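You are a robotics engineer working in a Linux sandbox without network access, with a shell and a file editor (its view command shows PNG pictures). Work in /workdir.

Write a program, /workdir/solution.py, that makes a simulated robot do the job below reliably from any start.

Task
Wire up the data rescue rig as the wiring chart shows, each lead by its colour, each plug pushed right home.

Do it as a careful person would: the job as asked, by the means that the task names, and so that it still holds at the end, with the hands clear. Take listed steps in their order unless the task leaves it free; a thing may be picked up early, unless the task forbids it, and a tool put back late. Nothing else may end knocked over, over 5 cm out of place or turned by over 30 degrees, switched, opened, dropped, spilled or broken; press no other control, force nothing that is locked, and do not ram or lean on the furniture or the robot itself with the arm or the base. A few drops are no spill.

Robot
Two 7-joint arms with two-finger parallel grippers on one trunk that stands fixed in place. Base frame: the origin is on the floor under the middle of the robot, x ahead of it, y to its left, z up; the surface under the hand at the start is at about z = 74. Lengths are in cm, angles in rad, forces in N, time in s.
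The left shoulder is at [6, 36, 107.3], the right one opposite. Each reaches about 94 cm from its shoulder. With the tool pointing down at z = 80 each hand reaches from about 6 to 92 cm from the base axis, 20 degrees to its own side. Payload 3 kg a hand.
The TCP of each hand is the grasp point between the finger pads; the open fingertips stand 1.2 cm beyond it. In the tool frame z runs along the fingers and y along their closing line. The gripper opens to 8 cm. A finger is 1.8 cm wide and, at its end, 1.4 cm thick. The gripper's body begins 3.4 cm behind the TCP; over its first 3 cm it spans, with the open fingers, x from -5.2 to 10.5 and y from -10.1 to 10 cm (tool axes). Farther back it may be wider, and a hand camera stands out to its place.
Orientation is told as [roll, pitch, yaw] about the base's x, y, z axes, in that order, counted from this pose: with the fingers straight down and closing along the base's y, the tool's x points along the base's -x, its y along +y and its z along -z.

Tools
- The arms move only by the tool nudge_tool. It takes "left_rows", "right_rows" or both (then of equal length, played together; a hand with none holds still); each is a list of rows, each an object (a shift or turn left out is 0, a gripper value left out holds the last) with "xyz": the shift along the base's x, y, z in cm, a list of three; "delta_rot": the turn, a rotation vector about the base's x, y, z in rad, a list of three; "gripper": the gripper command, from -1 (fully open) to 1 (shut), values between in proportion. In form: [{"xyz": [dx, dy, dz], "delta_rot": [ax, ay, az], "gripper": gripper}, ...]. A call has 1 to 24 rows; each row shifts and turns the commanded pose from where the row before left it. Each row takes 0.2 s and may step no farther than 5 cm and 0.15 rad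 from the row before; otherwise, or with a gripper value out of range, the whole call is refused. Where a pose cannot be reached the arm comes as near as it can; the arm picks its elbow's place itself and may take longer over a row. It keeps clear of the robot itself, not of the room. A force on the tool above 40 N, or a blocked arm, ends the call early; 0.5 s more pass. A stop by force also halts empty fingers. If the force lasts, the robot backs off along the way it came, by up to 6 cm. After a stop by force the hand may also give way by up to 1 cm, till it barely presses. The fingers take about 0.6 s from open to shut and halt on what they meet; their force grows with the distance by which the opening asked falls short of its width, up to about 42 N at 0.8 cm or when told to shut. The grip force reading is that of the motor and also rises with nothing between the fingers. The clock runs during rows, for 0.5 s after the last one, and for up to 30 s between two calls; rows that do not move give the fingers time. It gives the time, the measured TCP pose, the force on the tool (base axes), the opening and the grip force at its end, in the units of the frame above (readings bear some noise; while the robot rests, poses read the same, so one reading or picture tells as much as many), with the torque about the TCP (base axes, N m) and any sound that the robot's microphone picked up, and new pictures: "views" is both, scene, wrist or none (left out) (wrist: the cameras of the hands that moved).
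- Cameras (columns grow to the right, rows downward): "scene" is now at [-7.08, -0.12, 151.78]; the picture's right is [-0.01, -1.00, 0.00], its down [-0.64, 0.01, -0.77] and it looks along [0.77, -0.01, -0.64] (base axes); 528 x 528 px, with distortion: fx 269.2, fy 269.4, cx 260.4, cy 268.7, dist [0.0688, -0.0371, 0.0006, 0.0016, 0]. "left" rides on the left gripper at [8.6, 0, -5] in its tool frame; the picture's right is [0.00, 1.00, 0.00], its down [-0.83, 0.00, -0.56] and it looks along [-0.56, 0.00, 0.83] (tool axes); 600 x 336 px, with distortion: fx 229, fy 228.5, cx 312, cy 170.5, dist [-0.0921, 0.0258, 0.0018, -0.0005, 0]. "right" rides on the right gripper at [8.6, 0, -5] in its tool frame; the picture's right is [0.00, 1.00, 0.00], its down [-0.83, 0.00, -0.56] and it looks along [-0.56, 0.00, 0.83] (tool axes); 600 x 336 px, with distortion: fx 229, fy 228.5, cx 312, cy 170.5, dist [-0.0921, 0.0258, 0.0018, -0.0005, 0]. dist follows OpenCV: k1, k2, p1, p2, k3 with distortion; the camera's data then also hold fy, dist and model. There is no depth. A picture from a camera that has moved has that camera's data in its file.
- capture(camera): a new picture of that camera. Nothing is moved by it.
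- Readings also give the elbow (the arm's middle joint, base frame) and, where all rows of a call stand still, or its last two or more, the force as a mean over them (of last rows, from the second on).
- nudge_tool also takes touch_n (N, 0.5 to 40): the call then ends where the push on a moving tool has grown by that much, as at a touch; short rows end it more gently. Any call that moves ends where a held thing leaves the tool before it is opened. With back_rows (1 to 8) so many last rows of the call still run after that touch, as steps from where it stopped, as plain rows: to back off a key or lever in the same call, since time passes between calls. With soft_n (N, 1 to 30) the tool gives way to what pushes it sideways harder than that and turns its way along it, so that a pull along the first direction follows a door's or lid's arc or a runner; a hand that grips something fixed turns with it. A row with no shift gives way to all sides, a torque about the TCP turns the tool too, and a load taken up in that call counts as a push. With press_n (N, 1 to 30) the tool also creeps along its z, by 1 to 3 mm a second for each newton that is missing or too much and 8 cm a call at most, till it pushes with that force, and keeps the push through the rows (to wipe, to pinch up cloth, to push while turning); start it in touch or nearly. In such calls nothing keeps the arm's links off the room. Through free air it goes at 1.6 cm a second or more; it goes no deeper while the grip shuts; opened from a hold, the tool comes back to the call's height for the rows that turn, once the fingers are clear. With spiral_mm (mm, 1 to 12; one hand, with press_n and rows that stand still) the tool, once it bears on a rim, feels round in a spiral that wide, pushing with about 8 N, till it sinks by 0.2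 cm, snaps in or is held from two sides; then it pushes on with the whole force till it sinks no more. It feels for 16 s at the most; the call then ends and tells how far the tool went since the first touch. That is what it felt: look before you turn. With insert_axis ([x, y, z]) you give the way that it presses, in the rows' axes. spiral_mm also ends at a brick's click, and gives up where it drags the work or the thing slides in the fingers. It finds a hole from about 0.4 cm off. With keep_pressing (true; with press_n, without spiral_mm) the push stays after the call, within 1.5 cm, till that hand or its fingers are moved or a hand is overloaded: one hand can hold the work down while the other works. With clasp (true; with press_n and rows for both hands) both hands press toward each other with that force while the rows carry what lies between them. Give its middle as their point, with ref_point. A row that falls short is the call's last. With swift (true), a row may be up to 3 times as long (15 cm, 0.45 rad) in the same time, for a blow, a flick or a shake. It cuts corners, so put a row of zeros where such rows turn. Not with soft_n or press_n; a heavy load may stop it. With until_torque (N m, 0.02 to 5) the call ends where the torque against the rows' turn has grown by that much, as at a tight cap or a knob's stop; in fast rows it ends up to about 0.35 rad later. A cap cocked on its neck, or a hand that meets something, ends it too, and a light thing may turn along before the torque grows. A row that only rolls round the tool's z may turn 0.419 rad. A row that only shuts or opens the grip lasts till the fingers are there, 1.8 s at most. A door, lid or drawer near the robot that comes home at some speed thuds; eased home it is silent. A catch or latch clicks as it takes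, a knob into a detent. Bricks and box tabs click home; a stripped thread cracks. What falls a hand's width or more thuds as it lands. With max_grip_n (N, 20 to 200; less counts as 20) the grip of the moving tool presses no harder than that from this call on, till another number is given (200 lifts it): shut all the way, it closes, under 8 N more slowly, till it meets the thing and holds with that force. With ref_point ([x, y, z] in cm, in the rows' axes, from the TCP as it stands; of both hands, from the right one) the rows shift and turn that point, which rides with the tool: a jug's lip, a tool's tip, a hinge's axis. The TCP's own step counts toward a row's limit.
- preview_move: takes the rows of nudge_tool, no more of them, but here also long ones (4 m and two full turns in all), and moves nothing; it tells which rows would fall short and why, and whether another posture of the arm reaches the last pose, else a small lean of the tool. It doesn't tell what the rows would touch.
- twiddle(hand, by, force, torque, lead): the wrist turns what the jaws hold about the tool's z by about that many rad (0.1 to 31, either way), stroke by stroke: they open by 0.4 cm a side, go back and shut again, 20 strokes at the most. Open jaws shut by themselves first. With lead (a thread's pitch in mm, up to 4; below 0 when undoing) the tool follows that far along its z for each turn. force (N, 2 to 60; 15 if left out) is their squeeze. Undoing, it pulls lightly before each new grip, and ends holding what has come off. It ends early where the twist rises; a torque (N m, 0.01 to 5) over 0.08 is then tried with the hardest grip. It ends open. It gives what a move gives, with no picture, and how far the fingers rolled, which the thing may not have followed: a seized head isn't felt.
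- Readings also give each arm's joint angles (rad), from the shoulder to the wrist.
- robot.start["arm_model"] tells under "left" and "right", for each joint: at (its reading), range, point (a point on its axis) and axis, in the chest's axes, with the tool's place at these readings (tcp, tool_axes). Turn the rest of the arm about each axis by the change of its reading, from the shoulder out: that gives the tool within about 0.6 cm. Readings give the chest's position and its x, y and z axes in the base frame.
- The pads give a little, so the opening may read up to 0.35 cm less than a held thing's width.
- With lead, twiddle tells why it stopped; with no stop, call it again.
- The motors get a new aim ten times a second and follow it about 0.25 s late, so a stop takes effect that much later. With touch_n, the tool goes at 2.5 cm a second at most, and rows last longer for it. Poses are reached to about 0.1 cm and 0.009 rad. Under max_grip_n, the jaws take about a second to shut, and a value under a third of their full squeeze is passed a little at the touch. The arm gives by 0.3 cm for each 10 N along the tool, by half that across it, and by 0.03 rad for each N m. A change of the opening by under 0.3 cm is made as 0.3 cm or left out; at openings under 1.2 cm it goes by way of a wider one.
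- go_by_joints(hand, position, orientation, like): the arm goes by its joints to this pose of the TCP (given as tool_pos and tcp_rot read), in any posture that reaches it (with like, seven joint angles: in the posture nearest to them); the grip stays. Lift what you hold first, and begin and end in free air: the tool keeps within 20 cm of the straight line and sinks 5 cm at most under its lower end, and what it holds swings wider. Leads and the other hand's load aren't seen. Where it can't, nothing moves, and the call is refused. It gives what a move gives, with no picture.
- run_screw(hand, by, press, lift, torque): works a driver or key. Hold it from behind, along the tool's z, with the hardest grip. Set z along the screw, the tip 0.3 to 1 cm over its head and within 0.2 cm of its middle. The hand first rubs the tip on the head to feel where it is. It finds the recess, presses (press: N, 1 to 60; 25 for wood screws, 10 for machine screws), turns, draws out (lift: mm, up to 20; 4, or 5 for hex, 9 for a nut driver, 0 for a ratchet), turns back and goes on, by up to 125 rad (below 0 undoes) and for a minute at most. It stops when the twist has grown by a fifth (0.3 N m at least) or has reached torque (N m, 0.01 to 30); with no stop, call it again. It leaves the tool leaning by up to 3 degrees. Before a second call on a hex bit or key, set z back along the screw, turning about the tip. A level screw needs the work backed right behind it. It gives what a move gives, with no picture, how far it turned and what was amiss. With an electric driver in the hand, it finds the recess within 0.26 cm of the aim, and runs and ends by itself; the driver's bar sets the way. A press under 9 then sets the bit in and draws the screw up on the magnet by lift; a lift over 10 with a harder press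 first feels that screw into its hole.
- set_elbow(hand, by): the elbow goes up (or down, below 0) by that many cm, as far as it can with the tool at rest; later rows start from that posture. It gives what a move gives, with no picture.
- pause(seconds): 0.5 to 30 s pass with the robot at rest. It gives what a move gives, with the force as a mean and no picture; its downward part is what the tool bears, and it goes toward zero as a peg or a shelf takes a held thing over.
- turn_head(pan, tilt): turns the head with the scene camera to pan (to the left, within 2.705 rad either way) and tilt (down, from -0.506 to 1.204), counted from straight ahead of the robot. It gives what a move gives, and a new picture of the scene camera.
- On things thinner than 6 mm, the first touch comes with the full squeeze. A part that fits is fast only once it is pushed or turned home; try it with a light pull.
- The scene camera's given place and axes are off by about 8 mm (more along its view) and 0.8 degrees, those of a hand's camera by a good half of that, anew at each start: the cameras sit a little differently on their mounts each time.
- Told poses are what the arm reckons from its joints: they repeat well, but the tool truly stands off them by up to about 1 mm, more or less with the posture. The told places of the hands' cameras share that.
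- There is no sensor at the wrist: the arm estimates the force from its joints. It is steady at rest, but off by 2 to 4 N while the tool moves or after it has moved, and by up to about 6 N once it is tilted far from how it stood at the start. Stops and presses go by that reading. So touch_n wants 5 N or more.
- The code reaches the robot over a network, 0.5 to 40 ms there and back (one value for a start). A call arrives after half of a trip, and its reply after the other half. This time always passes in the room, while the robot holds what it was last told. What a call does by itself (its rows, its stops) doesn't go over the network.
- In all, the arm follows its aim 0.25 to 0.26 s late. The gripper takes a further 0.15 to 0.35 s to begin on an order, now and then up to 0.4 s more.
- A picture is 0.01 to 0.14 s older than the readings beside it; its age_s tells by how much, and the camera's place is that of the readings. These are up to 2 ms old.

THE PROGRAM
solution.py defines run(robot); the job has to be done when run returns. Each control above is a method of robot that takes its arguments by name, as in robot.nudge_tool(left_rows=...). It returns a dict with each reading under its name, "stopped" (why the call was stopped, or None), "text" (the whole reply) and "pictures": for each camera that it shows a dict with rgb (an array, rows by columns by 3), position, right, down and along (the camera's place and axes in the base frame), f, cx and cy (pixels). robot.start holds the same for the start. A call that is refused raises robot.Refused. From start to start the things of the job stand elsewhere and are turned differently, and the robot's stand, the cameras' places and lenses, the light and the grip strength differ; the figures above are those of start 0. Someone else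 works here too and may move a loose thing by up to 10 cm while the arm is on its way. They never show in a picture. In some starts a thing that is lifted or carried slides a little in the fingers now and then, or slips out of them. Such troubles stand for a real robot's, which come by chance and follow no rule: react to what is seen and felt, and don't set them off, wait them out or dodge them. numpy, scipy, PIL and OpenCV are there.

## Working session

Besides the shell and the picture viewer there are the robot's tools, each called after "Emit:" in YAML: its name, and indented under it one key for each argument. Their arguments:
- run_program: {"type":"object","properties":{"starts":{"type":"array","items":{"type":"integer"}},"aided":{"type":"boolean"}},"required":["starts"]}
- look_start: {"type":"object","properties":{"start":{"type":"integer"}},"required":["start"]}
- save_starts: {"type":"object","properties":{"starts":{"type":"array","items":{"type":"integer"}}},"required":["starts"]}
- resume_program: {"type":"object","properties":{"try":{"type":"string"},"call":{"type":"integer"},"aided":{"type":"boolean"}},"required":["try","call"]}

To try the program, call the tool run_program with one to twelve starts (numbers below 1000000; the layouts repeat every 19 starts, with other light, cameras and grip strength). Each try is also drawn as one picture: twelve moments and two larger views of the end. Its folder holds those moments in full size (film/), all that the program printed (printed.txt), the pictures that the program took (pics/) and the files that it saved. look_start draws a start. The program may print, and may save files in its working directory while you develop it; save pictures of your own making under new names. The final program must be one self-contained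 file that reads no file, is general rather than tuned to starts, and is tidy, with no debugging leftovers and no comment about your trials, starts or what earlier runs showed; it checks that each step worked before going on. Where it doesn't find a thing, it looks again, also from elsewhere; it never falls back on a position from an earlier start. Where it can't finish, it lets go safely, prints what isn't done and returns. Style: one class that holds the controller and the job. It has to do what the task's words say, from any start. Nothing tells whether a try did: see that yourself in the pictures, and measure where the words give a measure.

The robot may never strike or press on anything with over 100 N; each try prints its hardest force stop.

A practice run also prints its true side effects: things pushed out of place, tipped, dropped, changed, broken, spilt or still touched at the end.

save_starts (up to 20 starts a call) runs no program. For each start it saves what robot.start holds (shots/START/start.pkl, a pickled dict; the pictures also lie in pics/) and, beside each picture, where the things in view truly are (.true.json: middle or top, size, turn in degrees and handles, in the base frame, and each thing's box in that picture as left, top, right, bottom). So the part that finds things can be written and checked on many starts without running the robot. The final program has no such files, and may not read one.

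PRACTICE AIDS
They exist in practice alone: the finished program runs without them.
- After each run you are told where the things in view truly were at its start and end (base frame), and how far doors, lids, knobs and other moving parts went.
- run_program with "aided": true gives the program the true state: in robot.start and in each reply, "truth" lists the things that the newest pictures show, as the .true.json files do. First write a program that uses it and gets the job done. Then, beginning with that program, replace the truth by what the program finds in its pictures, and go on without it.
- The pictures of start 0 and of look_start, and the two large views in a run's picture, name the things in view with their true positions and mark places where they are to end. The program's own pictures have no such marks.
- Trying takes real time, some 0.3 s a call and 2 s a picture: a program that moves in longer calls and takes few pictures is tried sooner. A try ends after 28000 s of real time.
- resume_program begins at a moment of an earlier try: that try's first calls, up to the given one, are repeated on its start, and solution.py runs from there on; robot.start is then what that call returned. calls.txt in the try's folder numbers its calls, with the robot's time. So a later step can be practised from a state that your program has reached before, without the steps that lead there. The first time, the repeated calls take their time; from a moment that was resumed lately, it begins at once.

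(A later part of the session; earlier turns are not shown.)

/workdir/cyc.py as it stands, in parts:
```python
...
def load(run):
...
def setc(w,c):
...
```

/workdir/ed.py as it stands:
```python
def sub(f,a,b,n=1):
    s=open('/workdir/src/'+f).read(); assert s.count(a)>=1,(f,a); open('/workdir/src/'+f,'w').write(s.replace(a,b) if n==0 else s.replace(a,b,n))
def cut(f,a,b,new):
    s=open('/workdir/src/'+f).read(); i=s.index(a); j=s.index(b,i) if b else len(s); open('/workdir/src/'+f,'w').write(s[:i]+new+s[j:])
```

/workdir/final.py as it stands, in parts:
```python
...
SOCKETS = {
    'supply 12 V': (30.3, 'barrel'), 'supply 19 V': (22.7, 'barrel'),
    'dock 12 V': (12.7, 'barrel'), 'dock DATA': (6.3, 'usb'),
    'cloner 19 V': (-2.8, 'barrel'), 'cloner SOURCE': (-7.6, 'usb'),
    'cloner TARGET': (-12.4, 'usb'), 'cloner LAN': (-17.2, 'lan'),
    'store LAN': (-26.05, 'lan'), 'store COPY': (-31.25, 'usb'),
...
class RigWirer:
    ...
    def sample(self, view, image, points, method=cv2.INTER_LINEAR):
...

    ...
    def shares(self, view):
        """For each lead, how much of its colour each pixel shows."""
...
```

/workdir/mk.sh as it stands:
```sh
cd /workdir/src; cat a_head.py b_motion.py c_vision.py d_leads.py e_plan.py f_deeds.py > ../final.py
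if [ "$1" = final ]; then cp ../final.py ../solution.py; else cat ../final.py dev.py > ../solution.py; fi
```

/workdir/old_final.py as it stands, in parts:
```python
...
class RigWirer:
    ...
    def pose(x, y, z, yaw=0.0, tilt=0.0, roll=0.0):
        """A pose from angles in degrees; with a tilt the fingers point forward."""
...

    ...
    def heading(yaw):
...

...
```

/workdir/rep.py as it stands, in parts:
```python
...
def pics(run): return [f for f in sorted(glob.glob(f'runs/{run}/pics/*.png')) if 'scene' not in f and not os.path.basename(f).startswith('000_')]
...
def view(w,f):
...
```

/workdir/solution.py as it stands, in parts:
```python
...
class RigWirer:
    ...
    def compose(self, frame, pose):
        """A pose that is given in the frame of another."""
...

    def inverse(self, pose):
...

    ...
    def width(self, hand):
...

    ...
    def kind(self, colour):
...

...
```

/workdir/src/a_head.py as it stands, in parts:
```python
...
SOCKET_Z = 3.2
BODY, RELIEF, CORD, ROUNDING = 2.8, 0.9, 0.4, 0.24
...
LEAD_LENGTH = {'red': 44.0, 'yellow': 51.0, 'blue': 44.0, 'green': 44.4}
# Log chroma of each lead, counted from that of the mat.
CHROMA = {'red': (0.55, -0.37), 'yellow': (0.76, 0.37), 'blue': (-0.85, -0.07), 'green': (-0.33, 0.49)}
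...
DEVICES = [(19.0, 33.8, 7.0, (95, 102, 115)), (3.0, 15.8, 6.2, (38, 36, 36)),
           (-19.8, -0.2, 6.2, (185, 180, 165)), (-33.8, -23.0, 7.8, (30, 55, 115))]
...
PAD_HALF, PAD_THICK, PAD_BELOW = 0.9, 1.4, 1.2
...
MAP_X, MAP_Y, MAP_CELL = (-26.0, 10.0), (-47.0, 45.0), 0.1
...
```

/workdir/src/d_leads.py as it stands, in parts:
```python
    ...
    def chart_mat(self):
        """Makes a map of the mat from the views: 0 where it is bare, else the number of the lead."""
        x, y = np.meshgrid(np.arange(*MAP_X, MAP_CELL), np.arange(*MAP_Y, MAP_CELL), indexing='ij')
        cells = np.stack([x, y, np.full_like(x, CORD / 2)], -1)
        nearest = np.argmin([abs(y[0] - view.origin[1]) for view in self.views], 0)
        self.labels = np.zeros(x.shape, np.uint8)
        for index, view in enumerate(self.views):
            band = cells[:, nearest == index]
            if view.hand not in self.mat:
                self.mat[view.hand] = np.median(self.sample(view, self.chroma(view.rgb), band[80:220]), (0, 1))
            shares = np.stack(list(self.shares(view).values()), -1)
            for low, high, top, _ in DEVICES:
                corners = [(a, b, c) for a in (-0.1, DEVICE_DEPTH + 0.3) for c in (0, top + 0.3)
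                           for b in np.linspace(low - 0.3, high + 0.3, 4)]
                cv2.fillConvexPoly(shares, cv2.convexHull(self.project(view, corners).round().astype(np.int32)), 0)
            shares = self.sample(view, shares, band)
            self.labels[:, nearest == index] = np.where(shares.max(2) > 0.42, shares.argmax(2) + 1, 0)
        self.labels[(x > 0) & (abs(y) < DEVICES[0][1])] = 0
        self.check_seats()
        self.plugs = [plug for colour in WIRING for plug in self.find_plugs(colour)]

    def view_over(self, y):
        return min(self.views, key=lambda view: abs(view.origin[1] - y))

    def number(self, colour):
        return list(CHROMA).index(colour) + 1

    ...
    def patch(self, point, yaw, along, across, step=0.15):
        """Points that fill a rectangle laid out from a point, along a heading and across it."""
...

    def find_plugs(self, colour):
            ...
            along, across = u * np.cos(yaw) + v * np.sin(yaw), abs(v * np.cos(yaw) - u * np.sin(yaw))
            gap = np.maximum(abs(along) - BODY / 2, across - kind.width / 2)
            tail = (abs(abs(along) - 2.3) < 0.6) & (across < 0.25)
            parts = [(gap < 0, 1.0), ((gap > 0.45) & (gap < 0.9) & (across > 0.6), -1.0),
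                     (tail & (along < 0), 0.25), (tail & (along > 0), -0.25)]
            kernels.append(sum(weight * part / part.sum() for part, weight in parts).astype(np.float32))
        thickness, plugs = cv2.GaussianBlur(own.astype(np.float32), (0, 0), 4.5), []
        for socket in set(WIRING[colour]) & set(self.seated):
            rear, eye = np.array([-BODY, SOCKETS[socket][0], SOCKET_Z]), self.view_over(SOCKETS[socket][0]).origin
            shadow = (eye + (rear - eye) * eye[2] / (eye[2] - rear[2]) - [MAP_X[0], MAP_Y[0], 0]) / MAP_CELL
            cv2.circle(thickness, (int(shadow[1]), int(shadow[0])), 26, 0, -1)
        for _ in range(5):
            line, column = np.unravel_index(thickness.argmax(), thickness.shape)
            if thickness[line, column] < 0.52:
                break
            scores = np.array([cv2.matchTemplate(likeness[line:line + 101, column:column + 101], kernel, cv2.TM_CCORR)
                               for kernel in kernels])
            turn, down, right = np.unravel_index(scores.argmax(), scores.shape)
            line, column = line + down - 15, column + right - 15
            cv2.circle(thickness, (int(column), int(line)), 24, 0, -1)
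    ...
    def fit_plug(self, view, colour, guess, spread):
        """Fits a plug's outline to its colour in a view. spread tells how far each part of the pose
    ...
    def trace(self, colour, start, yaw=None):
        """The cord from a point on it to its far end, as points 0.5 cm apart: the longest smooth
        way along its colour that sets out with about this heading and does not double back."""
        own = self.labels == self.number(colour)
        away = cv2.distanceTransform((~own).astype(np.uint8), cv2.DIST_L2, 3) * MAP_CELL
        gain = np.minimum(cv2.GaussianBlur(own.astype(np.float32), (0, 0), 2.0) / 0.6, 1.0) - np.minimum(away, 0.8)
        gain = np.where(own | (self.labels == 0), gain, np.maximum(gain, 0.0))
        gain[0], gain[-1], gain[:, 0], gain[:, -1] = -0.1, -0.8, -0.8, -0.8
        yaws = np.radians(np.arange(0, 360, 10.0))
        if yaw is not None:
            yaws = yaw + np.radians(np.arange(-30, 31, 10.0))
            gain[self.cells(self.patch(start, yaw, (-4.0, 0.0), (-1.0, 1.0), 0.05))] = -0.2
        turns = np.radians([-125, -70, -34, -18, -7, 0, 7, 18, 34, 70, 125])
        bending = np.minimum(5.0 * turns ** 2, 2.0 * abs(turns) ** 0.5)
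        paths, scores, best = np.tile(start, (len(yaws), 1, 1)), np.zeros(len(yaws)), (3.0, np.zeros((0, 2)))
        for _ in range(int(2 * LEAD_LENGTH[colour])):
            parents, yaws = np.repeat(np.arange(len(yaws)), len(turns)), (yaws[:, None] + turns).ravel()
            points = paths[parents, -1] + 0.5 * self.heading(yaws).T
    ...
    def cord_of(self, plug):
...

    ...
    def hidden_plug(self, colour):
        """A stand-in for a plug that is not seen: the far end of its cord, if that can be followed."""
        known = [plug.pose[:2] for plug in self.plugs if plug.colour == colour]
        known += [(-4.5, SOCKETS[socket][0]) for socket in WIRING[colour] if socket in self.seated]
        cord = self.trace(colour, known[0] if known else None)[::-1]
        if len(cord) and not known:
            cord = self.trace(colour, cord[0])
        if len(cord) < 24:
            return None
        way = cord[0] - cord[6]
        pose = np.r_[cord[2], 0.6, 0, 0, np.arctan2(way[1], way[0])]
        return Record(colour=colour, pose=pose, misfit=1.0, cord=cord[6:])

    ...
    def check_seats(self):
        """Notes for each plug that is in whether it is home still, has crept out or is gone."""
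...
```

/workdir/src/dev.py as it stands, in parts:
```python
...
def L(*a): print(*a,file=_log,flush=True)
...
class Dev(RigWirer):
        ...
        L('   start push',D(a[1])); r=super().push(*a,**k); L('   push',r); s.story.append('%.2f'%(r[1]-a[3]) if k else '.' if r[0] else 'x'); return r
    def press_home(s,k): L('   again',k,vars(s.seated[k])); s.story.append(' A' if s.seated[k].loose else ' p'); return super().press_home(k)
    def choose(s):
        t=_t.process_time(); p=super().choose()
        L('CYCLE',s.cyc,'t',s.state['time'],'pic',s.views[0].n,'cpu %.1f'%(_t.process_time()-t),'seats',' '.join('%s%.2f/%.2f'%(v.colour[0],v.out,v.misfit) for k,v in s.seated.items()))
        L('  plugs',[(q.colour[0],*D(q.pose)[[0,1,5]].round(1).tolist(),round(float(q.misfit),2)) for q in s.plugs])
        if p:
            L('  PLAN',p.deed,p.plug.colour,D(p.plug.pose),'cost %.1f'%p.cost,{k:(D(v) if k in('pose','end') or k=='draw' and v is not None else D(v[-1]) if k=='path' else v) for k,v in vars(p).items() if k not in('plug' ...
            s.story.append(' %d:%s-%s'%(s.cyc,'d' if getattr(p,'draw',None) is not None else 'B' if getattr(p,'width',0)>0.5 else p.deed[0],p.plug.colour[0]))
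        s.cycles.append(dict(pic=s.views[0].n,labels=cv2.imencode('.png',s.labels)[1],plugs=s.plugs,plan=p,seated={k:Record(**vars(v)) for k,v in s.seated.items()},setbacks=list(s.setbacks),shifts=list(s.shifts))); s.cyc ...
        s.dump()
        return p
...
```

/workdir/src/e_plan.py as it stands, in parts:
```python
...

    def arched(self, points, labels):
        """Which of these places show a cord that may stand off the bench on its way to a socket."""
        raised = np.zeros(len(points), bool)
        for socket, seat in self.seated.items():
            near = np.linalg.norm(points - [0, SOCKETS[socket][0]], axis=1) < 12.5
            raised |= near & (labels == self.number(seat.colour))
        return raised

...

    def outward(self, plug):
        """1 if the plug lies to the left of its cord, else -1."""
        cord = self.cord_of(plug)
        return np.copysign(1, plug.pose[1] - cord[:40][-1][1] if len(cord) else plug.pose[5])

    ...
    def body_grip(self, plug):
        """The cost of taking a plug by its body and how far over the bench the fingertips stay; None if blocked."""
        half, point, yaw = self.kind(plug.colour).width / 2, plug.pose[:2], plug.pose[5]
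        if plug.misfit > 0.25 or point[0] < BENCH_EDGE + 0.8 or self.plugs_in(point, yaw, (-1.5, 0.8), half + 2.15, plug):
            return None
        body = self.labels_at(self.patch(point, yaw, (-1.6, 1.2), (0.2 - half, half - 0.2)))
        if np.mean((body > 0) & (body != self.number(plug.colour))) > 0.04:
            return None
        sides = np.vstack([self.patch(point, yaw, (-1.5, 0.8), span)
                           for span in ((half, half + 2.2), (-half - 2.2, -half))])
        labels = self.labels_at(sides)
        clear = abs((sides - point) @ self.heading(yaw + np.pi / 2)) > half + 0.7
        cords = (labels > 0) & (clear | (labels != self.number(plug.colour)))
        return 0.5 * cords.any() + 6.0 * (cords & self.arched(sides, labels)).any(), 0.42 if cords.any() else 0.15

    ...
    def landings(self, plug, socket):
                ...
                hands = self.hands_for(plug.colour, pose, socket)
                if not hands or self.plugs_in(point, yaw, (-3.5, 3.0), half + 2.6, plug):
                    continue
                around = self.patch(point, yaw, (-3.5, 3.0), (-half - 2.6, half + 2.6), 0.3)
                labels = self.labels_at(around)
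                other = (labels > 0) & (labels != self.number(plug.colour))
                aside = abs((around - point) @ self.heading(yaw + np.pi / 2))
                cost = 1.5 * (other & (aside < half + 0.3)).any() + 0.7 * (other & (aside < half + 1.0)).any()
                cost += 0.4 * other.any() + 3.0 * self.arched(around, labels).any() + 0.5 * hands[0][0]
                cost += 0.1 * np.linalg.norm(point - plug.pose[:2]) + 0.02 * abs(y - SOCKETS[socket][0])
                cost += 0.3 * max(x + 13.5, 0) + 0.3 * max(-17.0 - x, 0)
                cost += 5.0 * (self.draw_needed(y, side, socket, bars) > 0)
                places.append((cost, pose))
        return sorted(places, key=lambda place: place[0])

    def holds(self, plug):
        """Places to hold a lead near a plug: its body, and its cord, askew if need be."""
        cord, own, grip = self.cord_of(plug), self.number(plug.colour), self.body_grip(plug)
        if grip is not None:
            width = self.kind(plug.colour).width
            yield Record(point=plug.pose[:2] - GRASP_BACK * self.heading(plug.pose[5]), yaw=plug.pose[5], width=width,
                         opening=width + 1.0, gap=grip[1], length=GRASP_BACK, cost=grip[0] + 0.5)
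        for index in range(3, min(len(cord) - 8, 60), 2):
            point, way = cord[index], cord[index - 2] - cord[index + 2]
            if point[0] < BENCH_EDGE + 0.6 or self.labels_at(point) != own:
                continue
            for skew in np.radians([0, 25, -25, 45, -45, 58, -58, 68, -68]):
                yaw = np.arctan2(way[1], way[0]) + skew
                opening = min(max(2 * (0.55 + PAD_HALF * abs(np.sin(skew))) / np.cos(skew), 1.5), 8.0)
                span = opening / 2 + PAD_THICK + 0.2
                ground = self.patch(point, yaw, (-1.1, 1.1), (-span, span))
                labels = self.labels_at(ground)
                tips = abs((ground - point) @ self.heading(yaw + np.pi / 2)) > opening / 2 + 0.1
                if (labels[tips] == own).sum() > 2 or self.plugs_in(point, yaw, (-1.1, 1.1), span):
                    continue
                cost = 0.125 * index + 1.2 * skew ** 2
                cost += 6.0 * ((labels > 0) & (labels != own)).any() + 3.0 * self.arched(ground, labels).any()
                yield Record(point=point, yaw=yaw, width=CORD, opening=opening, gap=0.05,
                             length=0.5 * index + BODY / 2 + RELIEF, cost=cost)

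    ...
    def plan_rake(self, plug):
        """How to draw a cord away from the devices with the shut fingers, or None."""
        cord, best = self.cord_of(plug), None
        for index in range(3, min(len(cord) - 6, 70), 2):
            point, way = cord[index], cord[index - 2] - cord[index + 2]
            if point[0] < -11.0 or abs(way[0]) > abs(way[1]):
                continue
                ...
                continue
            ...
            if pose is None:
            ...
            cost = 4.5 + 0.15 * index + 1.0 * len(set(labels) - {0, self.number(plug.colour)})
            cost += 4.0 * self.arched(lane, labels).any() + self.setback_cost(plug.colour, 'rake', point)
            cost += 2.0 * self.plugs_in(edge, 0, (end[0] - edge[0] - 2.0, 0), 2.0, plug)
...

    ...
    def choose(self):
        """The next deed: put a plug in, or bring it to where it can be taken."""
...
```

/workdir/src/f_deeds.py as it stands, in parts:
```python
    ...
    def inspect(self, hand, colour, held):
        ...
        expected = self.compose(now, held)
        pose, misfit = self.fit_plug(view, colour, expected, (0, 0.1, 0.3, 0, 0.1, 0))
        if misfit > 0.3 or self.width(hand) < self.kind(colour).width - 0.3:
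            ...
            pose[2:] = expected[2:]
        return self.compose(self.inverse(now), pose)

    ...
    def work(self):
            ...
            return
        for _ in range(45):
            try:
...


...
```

View /workdir/v/tr1.png

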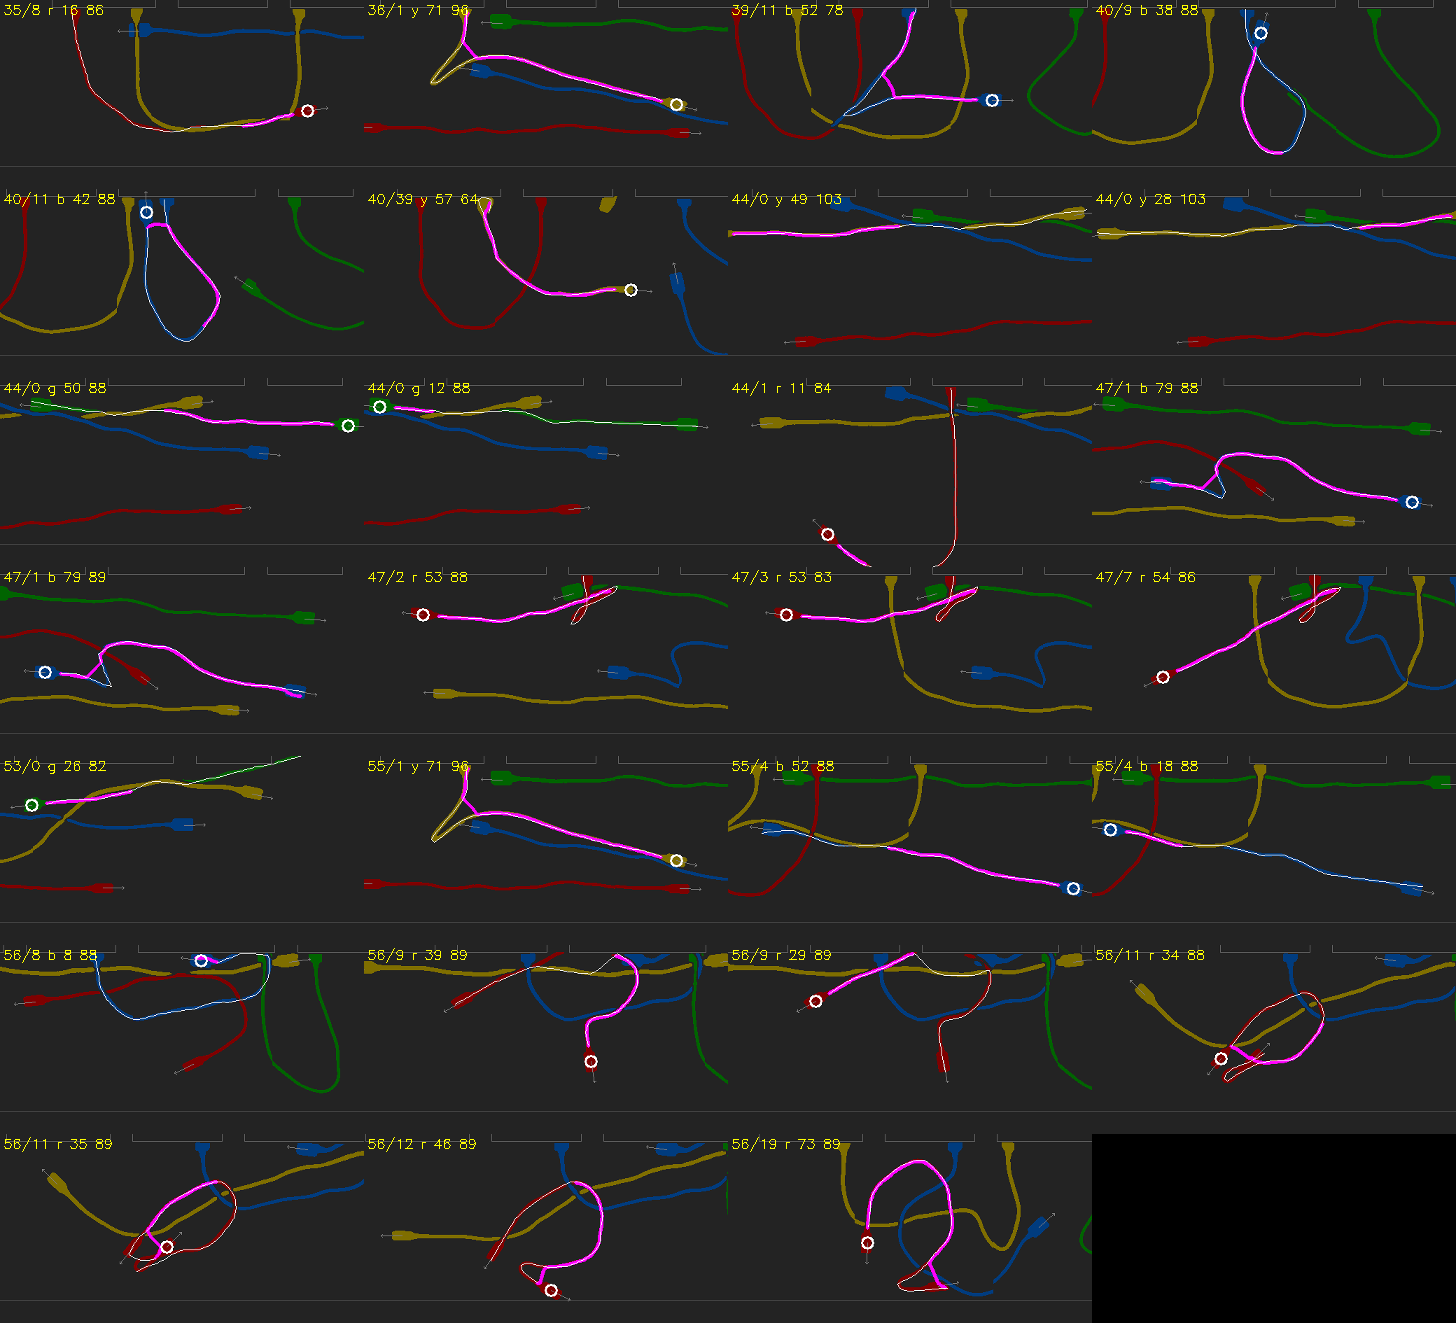

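```bash
cd /workdir; cat > t21.py <<'E'
from cyc import *
rows=[]
for run,cy in [('014_start40',12),('014_start39',11),('014_start44',9),('014_start46',7),('014_start47',8),('014_start56',19),('014_start55',7),('014_start53',8)]:
    w,d=load(run); F=pics(run); c=d['cycles'][min(cy,len(d['cycles'])-1)]; setc(w,c); w.views=[view(w,f) for f in F[c['pic']:c['pic']+4]]
    for s,seat in w.seated.items():
        y=S.SOCKETS[s][0]; v=sorted(w.views,key=lambda v:abs(v.origin[1]-y)); eye=v[0].origin
        rear=np.array([-3.7,y,3.2]); sh=eye+(rear-eye)*(eye[2]-0.2)/(eye[2]-3.2)
        cord=w.trace(seat.colour,sh[:2],np.pi)[:34]
        zs=np.arange(0.1,5.5,0.1); out=[]
        for p in cord[::2]:
            eye=w.view_over(p[1]).origin; o=sorted(w.views,key=lambda v:abs(v.origin[1]-p[1]))[1]
            P=eye+(np.r_[p,0.2]-eye)*((eye[2]-zs)/(eye[2]-0.2))[:,None]
            sc=w.sample(o,w.shares(o)[seat.colour],P[None])[0]
            wt=np.maximum(sc-0.6*sc.max(),0); out.append((wt@zs/wt.sum()) if sc.max()>0.3 and (wt>0).sum()<22 else np.nan)
        print(run[9:],'%-14s'%s,' '.join('%3.1f'%z if z==z else ' - ' for z in out)); rows.append(out+[np.nan]*(17-len(out)))
print(np.nanpercentile(rows,[10,50,90],axis=0).round(1)); print(eye)
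E
python t21.py 2>&1 | tail -60
```

```text
40 dock 12 V      3.2 3.2 3.1 3.0 2.9 2.7 2.4 2.2 2.0 1.8 1.4 1.3 1.2 1.0 1.0 0.9 0.7
40 supply 19 V    3.2 3.2 3.0 2.7 2.4 2.2 1.9 1.6 1.5 1.4 1.2 0.5 1.0 0.9 0.6 0.5 0.7
40 cloner 19 V    3.1 3.3 3.3 3.1 2.8 2.6 2.3 2.1 1.9 1.6 1.4 1.4 1.3 1.1 0.3 0.6 1.1
40 supply 12 V    3.2 3.3 3.2 3.1 2.8 2.6 2.3 2.1 2.0 1.8 1.7 1.6 1.5 1.3 0.9 0.6 0.6
40 cloner SOURCE  3.2 3.1 3.2 3.2 3.0 2.8 2.7 2.5 2.3 2.2 2.2 2.2 2.1 1.9 1.9 1.5 1.5
40 store LAN      3.1 3.1 3.1 2.9 2.7 2.5 2.4 2.3 2.1 1.9 1.8 1.6 1.2 0.9 0.8 0.8 0.7
40 cloner LAN     3.3 3.3 3.1 2.9 2.7 2.5 2.2 1.9 1.7 1.6 1.5 1.4 1.2 0.8 0.6 0.3 0.3
39 store LAN      3.2 3.2 3.1 2.9 2.8 2.6 2.4 2.1 1.8 1.6 1.3 1.1 0.9 0.7 0.6 0.6 0.5
39 cloner LAN     3.1 3.0 2.9 3.0 2.9 2.5 2.2 1.9 1.7 1.6 1.5 1.4 1.1 0.7 0.5 0.6 0.4
39 cloner 19 V    3.3 3.1 3.0 3.0 2.9 2.8 2.5 2.3 1.9 1.5 1.4 1.2 1.0 0.7 0.7 0.4 1.1
39 supply 19 V    3.1 3.1 3.0 2.8 2.7 2.6 2.5 2.4 2.4 2.4 2.3 2.1 1.4 2.0 2.3 2.0 1.8
39 supply 12 V    3.1 3.0 2.9 2.7 2.5 2.2 2.0 1.8 1.8 1.7 1.4 1.3 1.1 0.6 0.4 0.4 0.5
39 dock 12 V      3.3 3.3 3.2 3.1 2.9 2.8 2.6 2.4 2.2 2.0 1.8 1.6 1.5 1.5 1.4  -  0.8
39 dock DATA      3.1 3.0 3.1 3.1 3.1 3.1 3.3 3.4 3.5 3.6 3.8 3.9 4.0 4.5 3.8 3.3 3.7
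44 dock 12 V      3.0 3.0 2.9 2.7 2.6 2.4 2.1 1.8 1.7 1.4 1.0 0.8 0.8 0.7 0.4 0.5 0.3
44 supply 19 V    3.2 3.2 3.1 2.9 2.8 2.7 2.5 2.3 2.1 1.9 1.6 1.2 0.8 0.6 0.3 0.2 0.4
44 supply 12 V    3.1 3.1 3.0 2.8 2.5 2.3 2.1 2.0 1.9 1.8 1.4 1.1 0.9 0.7 0.5 0.5 0.5
44 cloner 19 V    3.2 3.0 2.9 2.9 2.9 2.8 2.7 2.4 2.2 1.9 0.8 1.4 1.5  -   -   -  0.9
44 cloner SOURCE  3.2 3.0 2.8 2.8 2.8 2.7 2.5 2.4 2.1 1.8 1.7 1.6 1.4 1.2 1.1 1.0 0.7
44 dock DATA      3.1 3.1 3.0 2.9 2.9 2.6 2.4 2.1 1.9 1.7 1.5 1.1 1.0 0.9 0.8 0.6 0.3
46 supply 19 V    3.1 3.1 3.0 2.8 2.6 2.3 2.0 1.6 1.4  -  1.0 0.7 0.4 0.4 0.5 0.5 0.3
46 cloner 19 V    3.2 3.1 3.1 3.0 2.9 2.8 2.6 2.4 2.1 1.6 1.3 1.2 1.0 0.8 0.4 0.8 0.6
46 supply 12 V    2.9 3.0 2.9 2.7 2.7 2.4 2.1 1.8 1.7 1.9 2.1 2.3 2.2 1.8 0.5 1.5 1.7
46 dock 12 V      3.2 3.1 3.0 3.1 3.1 1.9 1.8 1.8 1.9  -  1.8 2.3 2.3 2.4 2.1 2.1 2.4
46 dock DATA      3.2 3.2 3.2 3.2 3.1 2.8 2.5 2.3  -  1.4 0.9 0.6 0.4 0.5 0.7 0.5  - 
47 dock 12 V      2.3 2.9 2.9 2.9 1.8 1.7 3.1 0.6 0.5 0.4 0.5 0.6 4.5  -   -  1.0 1.0
47 supply 19 V    3.1 3.1 3.0 2.8 2.6 2.2 2.1 1.9 1.8 1.7 1.6 1.3 0.8 0.7 0.6 0.5 0.5
47 cloner 19 V    3.2 2.9 2.8 2.7 2.6 2.4 2.3 2.2 1.9 1.5 1.2 1.1 0.8 0.3 0.6 0.8 1.0
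47 dock DATA      3.4 3.2 3.1 3.1 2.9 2.6 2.4 2.2 2.1  -   -  1.8  -   -  0.3 0.3 0.3
47 cloner SOURCE  3.2 3.0 2.9 2.8 2.8 2.8 2.7 2.6 2.4 2.1 1.8 1.5 1.5 1.5 1.3 1.6  - 
47 supply 12 V    3.1 3.2 3.2 2.8 2.3 1.8 1.4 1.2 1.3 1.4 1.7  -   -  2.0 0.5 0.2 0.8
56 dock DATA      3.0 2.8 2.7 2.6 2.4 2.3 2.3 2.2 1.5 1.2 1.0 1.0 1.1 0.8 0.4 0.3 0.3
56 store LAN      3.3 3.1 2.9 2.8 2.7 2.4 2.1 2.0 1.9 1.8 1.6 1.4 1.1 1.1 1.0 0.8 0.4
56 cloner LAN     3.1 3.0 2.9 3.0 2.8 2.6 2.3 2.0 1.7 1.5 1.2 1.1 0.9 0.5 0.3 0.4 0.5
56 supply 19 V    3.1 3.0 2.8 2.8 2.7 2.5 2.2 1.7 1.1 0.4  -   -   -   -   -  0.7 0.3
56 cloner 19 V    3.2 3.0 2.8 2.7 2.7 2.6 2.6 2.3 1.9 1.6 1.2 1.0 0.7 0.7 0.5 0.9 0.1
55 supply 19 V    3.2 3.1 3.2 3.5 3.9 4.1 4.3 4.5 4.5 3.9 1.9  -  3.8 1.1 0.5 0.4 0.6
55 supply 12 V    3.2 3.2 3.1 2.9 2.7 2.5 2.4 2.3 2.1 2.0 1.7 1.3 1.2 0.9 0.5 0.5 0.4
55 dock 12 V      3.1 3.1 3.0 2.9 2.7 2.5 2.4 2.2 1.9 1.6 1.3 1.3 1.3 1.3 1.0 0.8 0.6
55 cloner 19 V    3.2 3.3 3.3 3.1 2.8 2.5 2.0 1.3 1.3 1.6 1.3  -   -  0.9 0.5 1.4 0.6
55 cloner SOURCE  3.1 3.1 3.0 3.0 2.7 2.5 2.3 2.1 1.8 1.6 1.3 1.1 1.0 0.9 0.7 0.5 0.4
55 dock DATA      3.1 3.0 3.0 2.9 2.8 2.5 2.3 2.1 1.8 1.5 1.3 1.1 0.9 0.7 0.5 0.4 0.3
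53 dock 12 V      3.3 3.3 3.2 3.2 3.1 2.9 2.7 2.4 2.1 1.9 1.7 1.5 1.4 1.4 0.9 0.6 0.7
53 supply 12 V    3.1 3.2 3.2 3.0 2.8 2.6 2.3 2.1 2.0 1.8 1.5 1.3 1.3 1.1 0.8 0.7 0.6
53 supply 19 V    3.1 3.2 3.2 3.0 2.7 2.4 2.0 1.6 1.4 1.2 0.9 0.6 0.4 0.5 0.4 0.4  - 
53 cloner 19 V    3.2 3.0 2.9 2.8 2.7 2.6 2.4 2.3 2.0 2.1 2.0 1.8 1.6 1.2 0.6 1.0 1.0
53 cloner SOURCE  3.3 3.2 3.2 3.1 2.9 2.7 2.5 2.3 2.1 1.8 1.7 1.5 1.3 1.2 1.3 1.3 1.3
53 dock DATA      3.1 3.0 2.9 2.8 2.7 2.5 2.3 2.1 1.8 1.4 1.2 1.0 0.9 0.8 0.7 0.5  - 
[[3.1 3.  2.8 2.7 2.5 2.2 2.  1.6 1.4 1.4 1.  0.7 0.8 0.6 0.4 0.3 0.3]
 [3.2 3.1 3.  2.9 2.8 2.6 2.4 2.1 1.9 1.7 1.4 1.3 1.1 0.9 0.6 0.6 0.6]
 [3.3 3.3 3.2 3.1 3.  2.8 2.7 2.4 2.3 2.1 2.  2.  2.2 1.9 1.4 1.5 1.4]]
[-13.079   9.699  23.863]
```

```bash
cd /workdir; cat > e1.py <<'E'
from ed import *
sub('a_head.py',"# Log chroma","""# How a cord sinks to the bench behind a plug that is in: lengths along it, and heights there.
ARCH = ((0.0, 3.0, 6.0, 10.0, 14.0), (3.2, 2.9, 2.35, 1.45, 0.65))
# Log chroma""")
sub('d_leads.py',"""-0.1, -0.8, -0.8, -0.8
""","""-0.1, -0.8, -0.8, -0.8
        gain[self.cells(self.patch((0, 0), 0, (0, 1.5), (-DEVICES[0][1], DEVICES[0][1]), 0.09))] = -0.1
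""")
sub('d_leads.py',"""        self.check_seats()
""","""        self.check_seats()
        for socket, seat in self.seated.items():
            seat.cord = self.trace(seat.colour, self.shadow((-BODY - RELIEF, SOCKETS[socket][0], SOCKET_Z)), np.pi)
            seat.arch = self.arch(seat.cord)
""")
sub('d_leads.py',"""    def number(self""","""    def shadow(self, point):
        \"\"\"Where a point that stands off the bench shows on the map.\"\"\"
        eye = self.view_over(point[1]).origin
        return (eye + (point - eye) * (eye[2] - CORD / 2) / (eye[2] - point[2]))[:2]

    def arch(self, cord):
        \"\"\"The true course of the raised part of a cord that was followed on the map from a socket.\"\"\"
        points = []
        for point, length in zip(cord, np.arange(0, ARCH[0][-1], 0.5)):
            eye, z = self.view_over(point[1]).origin, np.interp(length, *ARCH)
            points.append([*(eye[:2] + (point - eye[:2]) * (eye[2] - z) / (eye[2] - CORD / 2)), z])
        return np.reshape(points, (-1, 3))

    def number(self""")
cut('d_leads.py',"            rear, eye = np.array([-BODY","        for _ in range(5):","""            line, column = self.cells(self.shadow((-BODY, SOCKETS[socket][0], SOCKET_Z)))
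            cv2.circle(thickness, (int(column), int(line)), 26, 0, -1)
""")
cut('d_leads.py',"        known = [plug.pose[:2]","        if len(cord) < 24:","""        known = [self.cord_of(plug) for plug in self.plugs if plug.colour == colour]
        known += [seat.cord for seat in self.seated.values() if seat.colour == colour]
        cells = np.argwhere(self.labels == self.number(colour)) * MAP_CELL + [MAP_X[0], MAP_Y[0]]
        if not known and len(cells):
            half = self.trace(colour, cells[len(cells) // 2])
            known = [self.trace(colour, half[-1])] if len(half) else []
        cord = known[0][::-1] if known else ()
""")
cut('e_plan.py',"    def arched(self","    def outward(self","""    def arch_over(self, point, yaw, along, half):
        \"\"\"How high the cords that rise to the sockets stand over a rectangle.\"\"\"
        arches = np.vstack([np.zeros((0, 3))] + [seat.arch for seat in self.seated.values()])
        ahead, aside = ((arches[:, :2] - point) @ self.heading(yaw + turn) for turn in (0, np.pi / 2))
        return arches[(ahead > along[0] - CORD) & (ahead < along[1] + CORD) & (abs(aside) < half + CORD / 2), 2].max(initial=0)

    def setback_cost(self, colour, deed, point):
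        \"\"\"Grows with the earlier failures of such a deed near this place, and with its repeats.\"\"\"
        failures = [entry for entry in self.setbacks
                    if entry[:2] == (colour, deed) and np.linalg.norm(entry[2] - point) < 2.0]
        return 3.0 * len(failures) ** 2 + 0.8 * self.shifts.count((colour, deed))

""")
sub('e_plan.py',"""        return 0.5 * cords.any() + 6.0 * (cords & self.arched(sides, labels)).any(), 0.42 if cords.any() else 0.15""",
"""        arch = self.arch_over(point, yaw, (-1.3, 0.6), half + 1.9)
        return 0.5 * cords.any() + (6.0 if arch > 1.2 else arch), 0.42 if cords.any() else 0.15""")
sub('e_plan.py',"3.0 * self.arched(around, labels).any() + 0.5 * hands[0][0]","0.5 * hands[0][0]\n                cost += 3.0 * (self.arch_over(point, yaw, (-3.0, 2.5), half + 2.4) > 1.2)")
sub('e_plan.py',"""        for index in range(3, min(len(cord) - 8, 60), 2):
""","""        anchored = [self.number(seat.colour) for seat in self.seated.values()]
        lying = LEAD_LENGTH[plug.colour] - 2 * (BODY + RELIEF) - ARCH[0][-1] * (own in anchored)
        for index in range(3, min(len(cord) - 8, 60, int(2 * lying)), 2):
""")
sub('e_plan.py',"""                cost = 0.125 * index + 1.2 * skew ** 2
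                cost += 6.0 * ((labels > 0) & (labels != own)).any() + 3.0 * self.arched(ground, labels).any()
""","""                others, caught = set(labels) - {0, own}, set(labels[~tips]) - {0, own}
                cost = 0.125 * index + 1.2 * skew ** 2 + 6.0 * bool(others) + 6.0 * bool(caught & set(anchored))
                cost += 3.0 * self.arch_over(point, yaw, (-PAD_HALF, PAD_HALF), span)
""")
sub('e_plan.py',"""4.0 * self.arched(lane, labels).any() + self""","""4.0 * (self.arch_over(edge, 0, (end[0] - edge[0], 1.8), 1.7) > 1.2)
            cost += self""")
sub('f_deeds.py',"range(45)","range(70)")
E
python e1.py; bash mk.sh; cat > t22.py <<'E'
from cyc import *
import old_final as O, time, copy
def desc(p): return 'None' if p is None else '%s-%s(%.0f,%.0f)%s %.1f'%('d' if getattr(p,'draw',None) is not None else p.deed[0],p.plug.colour[0],*p.plug.pose[:2],'@(%.0f,%.0f)'%tuple(p.point) if p.deed!='grasp' else '',p.cost)
n=m=0
for run in sys.argv[1:]:
    w,d=load(run); F=pics(run)
    for i,c in enumerate(d['cycles']):
        if run=='014_start40' and 13<i<37 or c['plan'] is None: continue
        setc(w,c); w.views=[view(w,f) for f in F[c['pic']:c['pic']+4]]; t=time.time(); w.chart_mat(); p=w.choose(); n+=1
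        q=c['plan']
        if p is None or p.deed!=q.deed or np.linalg.norm(p.point-q.point)>2 or (getattr(p,'draw',None) is None)!=(getattr(q,'draw',None) is None): m+=1; print(run[9:],i,desc(q),'->',desc(p),'%.1fs'%(time.time()-t),flush=True)
print(n,m)
E
(python t22.py 014_start40 014_start39 014_start44 014_start46 > v/a.txt 2>&1 &  python t22.py 014_start47 014_start53 014_start55 014_start56 > v/b.txt 2>&1; wait); cat v/a.txt v/b.txt
```

```text
40 10 c-b(-14,-20)@(-17,-19) 4.6 -> c-g(-13,-19)@(-16,-22) 5.1 1.5s
40 12 c-b(-2,-4)@(-6,-9) 10.1 -> c-b(-2,-4)@(-13,-4) 8.0 1.2s
40 13 c-b(-2,-4)@(-9,-10) 11.3 -> c-b(-2,-4)@(-14,-4) 8.9 1.2s
40 37 c-b(-2,-3)@(-6,-8) 81.7 -> c-b(-2,-3)@(-16,-3) 28.5 1.2s
40 38 c-b(-2,-4)@(-6,-3) 35.7 -> c-b(-2,-4)@(-16,-3) 29.5 1.2s
44 11 c-g(-10,-11)@(-13,-14) 4.0 -> g-g(-10,-11) 3.5 0.8s
46 4 r-b(-9,18)@(-8,10) 6.3 -> r-b(-1,-25)@(-4,-11) 8.4 1.2s
58 7
53 9 c-g(-0,-39)@(-5,-33) 7.2 -> r-g(-0,-39)@(-6,-32) 7.3 1.3s
55 9 c-g(-10,-11)@(-13,-14) 4.0 -> g-g(-10,-11) 3.5 1.0s
56 8 c-r(-16,-8)@(-14,-12) 5.5 -> c-b(-1,-9)@(-7,-11) 12.0 1.6s
56 9 g-r(-16,-3) 0.1 -> c-r(-16,-3)@(-12,-3) 5.5 1.4s
56 10 r-y(-3,29)@(-3,15) 11.0 -> r-b(-1,-9)@(-7,-15) 9.6 1.8s
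56 13 c-y(-2,-19)@(-5,-7) 8.6 -> r-y(-2,-19)@(-5,-7) 8.8 1.4s
61 6
```

```bash
cd /workdir; cat runs/014_start47/printed.txt | head; grep -n "push\|^CYCLE\|fit pic" runs/014_start47/log.txt | cut -c1-170 | grep -B6 -A8 "False" | head -60
```

```text
Trying again: the green plug stood on its edge
All eight plugs are home.
 0:c-b 1:g-rxx. 2:g-y. 3:g-y. 4:g-b. 5:g-b. 6:r-r 7:g-r. 8:r-g 9:d-g. 10:g-g! 11:g-g. p0.07 p-0.03 p0.01 p-0.01 p0.03 p0.02 p-0.02 p0.01
1:CYCLE 0 t 17.5 pic 10 cpu 0.3 seats 
12:CYCLE 1 t 47.0 pic 14 cpu 0.0 seats 
17:   fit pic 18 red guess [ -14.64   -4.94    0.6     0.      0.   -127.34] -> [ -14.62   -5.05    0.6     0.      0.   -127.02] 0.11
23:   fit pic 19 red guess [-6.36 12.68  3.18  0.06  0.17  0.2 ] -> [-6.36 12.76  3.24  0.06 -4.67  0.2 ] 0.2
26:   start push [-2.5  12.62  3.97 -0.23 -0.94 -0.  ]
34:   push (False, np.float64(-0.038237206410212554))
36:   fit pic 20 red guess [-4.8  12.72  3.19 -0.06 -0.03  0.08] -> [-4.8  12.72  3.16 -0.06 -0.36  0.08] 0.18
39:   start push [-2.54 12.62  3.97 -0.23 -0.94 -0.  ]
49:   push (False, np.float64(-0.059952094323659555))
51:   fit pic 21 red guess [-4.82 12.75  3.18 -0.06 -0.09  0.08] -> [-4.82 12.76  3.06 -0.06 -3.91  0.08] 0.17
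54:   start push [-2.6  12.61  4.17 -0.23 -0.94 -0.  ]
66:   push (True, np.float64(0.8598788429434956))
69:CYCLE 2 t 116.4 pic 22 cpu 0.0 seats r-0.11/0.17
74:   fit pic 26 yellow guess [-17.08  33.5    0.6    0.     0.    87.33] -> [-17.07  33.56   0.6    0.     0.    87.26] 0.13
80:   fit pic 27 yellow guess [-6.25 22.65  3.17  0.11 -0.11  0.2 ] -> [-6.25 22.74  3.26  0.11  0.2   0.2 ] 0.08
83:   start push [-2.68 22.61  4.11 -0.23 -6.02  0.  ]
95:   push (True, np.float64(0.9052195685020825))
--
273:   fit pic 70 green guess [ -9.43 -11.65   0.65   0.     0.    45.16] -> [ -9.43 -11.53   0.65   0.     0.    45.62] 0.13
282:CYCLE 11 t 473.0 pic 71 cpu 0.0 seats r-0.14/0.17 y-0.06/0.10 y-0.01/0.11 b-0.16/0.14 b-0.08/0.14 r0.03/0.15 g-0.02/0.11
287:   fit pic 75 green guess [ -9.04 -11.92   0.65   0.     0.    40.05] -> [ -9.04 -11.83   0.65   0.     0.    40.15] 0.09
293:   fit pic 76 green guess [ -6.72 -17.36   3.22   0.11  -0.     0.38] -> [ -6.72 -17.33   3.25   0.11   1.38   0.38] 0.08
296:   start push [ -2.98 -17.24   4.03   0.    -6.02   0.  ]
310:   push (True, np.float64(1.3935368404825963))
313:   again store LAN {'colour': 'green', 'first': np.float64(-0.0224810926957002), 'pushes': 0, 'pressed': False, 'loose': np.False_, 'out': np.float64(-0.0360204071222
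319:   start push [ -3.05 -26.05   3.94   0.    -6.     0.  ]
324:   push (True, np.float64(1.374323495317112))
327:   again cloner LAN {'colour': 'green', 'first': np.float64(-0.12393546247334886), 'pushes': 0, 'pressed': False, 'loose': np.False_, 'out': np.float64(-0.12393546247
333:   start push [ -3.05 -17.2    3.94   0.    -6.     0.  ]
338:   push (True, np.float64(1.2722934543743476))
341:   again cloner SOURCE {'colour': 'blue', 'first': np.float64(-0.08795555130393584), 'pushes': 0, 'pressed': False, 'loose': np.False_, 'out': np.float64(-0.081609127
347:   start push [-2.65 -7.6   4.09  0.   -6.    0.  ]
352:   push (True, np.float64(0.9093337472440044))
355:   again cloner 19 V {'colour': 'yellow', 'first': np.float64(-0.050360033666040804), 'pushes': 0, 'pressed': False, 'loose': np.False_, 'out': np.float64(-0.02412728
361:   start push [-2.65 -2.8   3.99  0.   -6.    0.  ]
366:   push (True, np.float64(0.8928539254384558))
369:   again dock DATA {'colour': 'blue', 'first': np.float64(-0.16109428808228787), 'pushes': 0, 'pressed': False, 'loose': np.False_, 'out': np.float64(-0.1271982626252
375:   start push [-2.65  6.3   4.09  0.   -6.    0.  ]
380:   push (True, np.float64(0.9306082121472503))
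383:   again dock 12 V {'colour': 'red', 'first': np.float64(-0.10529168514841447), 'pushes': 0, 'pressed': False, 'loose': np.False_, 'out': np.float64(-0.13242793013530
389:   start push [-2.65 12.7   3.99  0.   -6.    0.  ]
394:   push (True, np.float64(0.9220672292413359))
397:   again supply 19 V {'colour': 'yellow', 'first': np.float64(-0.02663924653233085), 'pushes': 0, 'pressed': False, 'loose': np.False_, 'out': np.float64(-0.073693949
403:   start push [-2.65 22.7   3.99  0.   -6.    0.  ]
408:   push (True, np.float64(0.8785956745933472))
411:   again supply 12 V {'colour': 'red', 'first': np.float64(0.02556029755296163), 'pushes': 0, 'pressed': False, 'loose': np.False_, 'out': np.float64(0.01621831439587
417:   start push [-2.65 30.3   3.99  0.   -6.    0.  ]
422:   push (np.True_, np.float64(0.8983572451492075))
425:CYCLE 12 t 638.8 pic 81 cpu 0.0 seats r-0.15/0.17 y-0.04/0.10 y-0.04/0.11 b-0.21/0.14 b-0.12/0.15 r0.02/0.15 g-0.06/0.10 g-0.14/0.07
```

```bash
cd /workdir; cat > t23.py <<'E'
from cyc import *
out=[]
for run in sorted(os.listdir('runs')):
    if run[:3] not in sys.argv[1].split(','): continue
    w,d=load(run); F=pics(run)
    for n,col,g,p,m,sp in d['fits']:
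        if sp[0]!=0: continue
        if abs(p[2]-g[2])>0.11 or abs(p[4]-g[4])>0.04 or m>0.19:
            v=view(w,F[n]); _,m0=w.fit_plug(v,col,g,(0,0.1,0,0,0,0))
            print(run,n,col,'dz %.2f dp %.1f  m0 %.2f m1 %.2f'%(p[2]-g[2],np.degrees(p[4]-g[4]),m0,m))
E
python t23.py 012,013,014
```

```text
012_start1 25 green dz 0.00 dp 0.0  m0 0.08 m1 0.20
012_start1 31 yellow dz -0.80 dp 0.0  m0 0.08 m1 0.20
012_start1 32 yellow dz 0.38 dp 0.0  m0 0.41 m1 0.30
012_start1 38 yellow dz -0.91 dp 0.0  m0 0.08 m1 0.19
012_start1 39 yellow dz 0.43 dp 0.0  m0 0.48 m1 0.32
012_start1 73 red dz 0.00 dp 0.0  m0 0.08 m1 0.23
012_start1 89 yellow dz -0.87 dp 0.0  m0 0.09 m1 0.21
012_start1 90 yellow dz 0.45 dp 0.0  m0 0.46 m1 0.30
012_start1 96 yellow dz 0.00 dp 0.0  m0 0.21 m1 0.28
012_start1 102 yellow dz -0.42 dp 0.0  m0 0.08 m1 0.26
012_start3 27 yellow dz 0.00 dp 0.0  m0 0.09 m1 0.24
012_start5 51 yellow dz 0.23 dp 0.0  m0 0.20 m1 0.19
012_start7 51 yellow dz 0.00 dp 0.0  m0 0.09 m1 0.19
013_start29 53 blue dz 0.34 dp 10.7  m0 0.37 m1 0.18
013_start31 51 blue dz 0.01 dp -4.8  m0 0.14 m1 0.11
013_start31 73 red dz 0.18 dp 0.1  m0 0.15 m1 0.08
013_start34 27 yellow dz 0.11 dp -5.7  m0 0.14 m1 0.08
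013_start34 45 green dz -0.22 dp -4.1  m0 0.12 m1 0.06
013_start35 79 blue dz 0.18 dp 8.2  m0 0.26 m1 0.16
013_start36 45 blue dz 0.40 dp 2.7  m0 0.34 m1 0.14
013_start36 46 blue dz -0.18 dp -10.7  m0 0.16 m1 0.13
013_start37 77 yellow dz 0.51 dp -2.6  m0 0.54 m1 0.62
013_start37 87 yellow dz 0.11 dp 6.4  m0 0.12 m1 0.09
013_start37 131 red dz -0.02 dp -4.5  m0 0.09 m1 0.08
014_start40 47 blue dz -0.11 dp -7.5  m0 0.13 m1 0.11
014_start44 43 blue dz -0.01 dp -4.9  m0 0.15 m1 0.12
014_start47 19 red dz 0.06 dp -4.8  m0 0.17 m1 0.20
014_start53 27 yellow dz 0.00 dp -4.6  m0 0.10 m1 0.09
014_start53 47 blue dz -0.34 dp -7.0  m0 0.21 m1 0.11
014_start55 33 yellow dz 0.48 dp 0.3  m0 0.31 m1 0.08
014_start55 45 blue dz 0.44 dp 1.6  m0 0.38 m1 0.15
014_start55 46 blue dz -0.43 dp -2.1  m0 0.32 m1 0.15
014_start56 49 green dz 0.21 dp 2.4  m0 0.16 m1 0.08
014_start56 59 red dz -0.07 dp -17.0  m0 0.22 m1 0.27
```

```bash
cd /workdir; cat > e1.py <<'E'
from ed import *
cut('f_deeds.py',"        pose, misfit = self.fit_plug(view, colour, expected","        return self.compose(self.inverse(now), pose)","""        pose, misfit = self.fit_plug(view, colour, expected, (0, 0.1, 0, 0, 0, 0))
        shifted, rest = self.fit_plug(view, colour, expected, (0, 0.1, 0.3, 0, 0.1, 0))
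        if rest < 0.9 * misfit and (abs(shifted[2] - pose[2]) > 0.17 or abs(shifted[4] - pose[4]) > 0.07):
            pose, misfit = shifted, rest
        if misfit > 0.3 or self.width(hand) < self.kind(colour).width - 0.3:
            raise RuntimeError(f'the {colour} plug has slipped')
""")
sub('dev.py',"for k,v in s.seated.items()},setbacks","for k,v in s.seated.items()},setbacks")
sub('dev.py',"L('   again',k,vars(s.seated[k]))","L('   again',k,s.seated[k].out,s.seated[k].loose)")
E
python e1.py; bash mk.sh; python -c "import ast;ast.parse(open('solution.py').read())"
```

```text
(no output)
```

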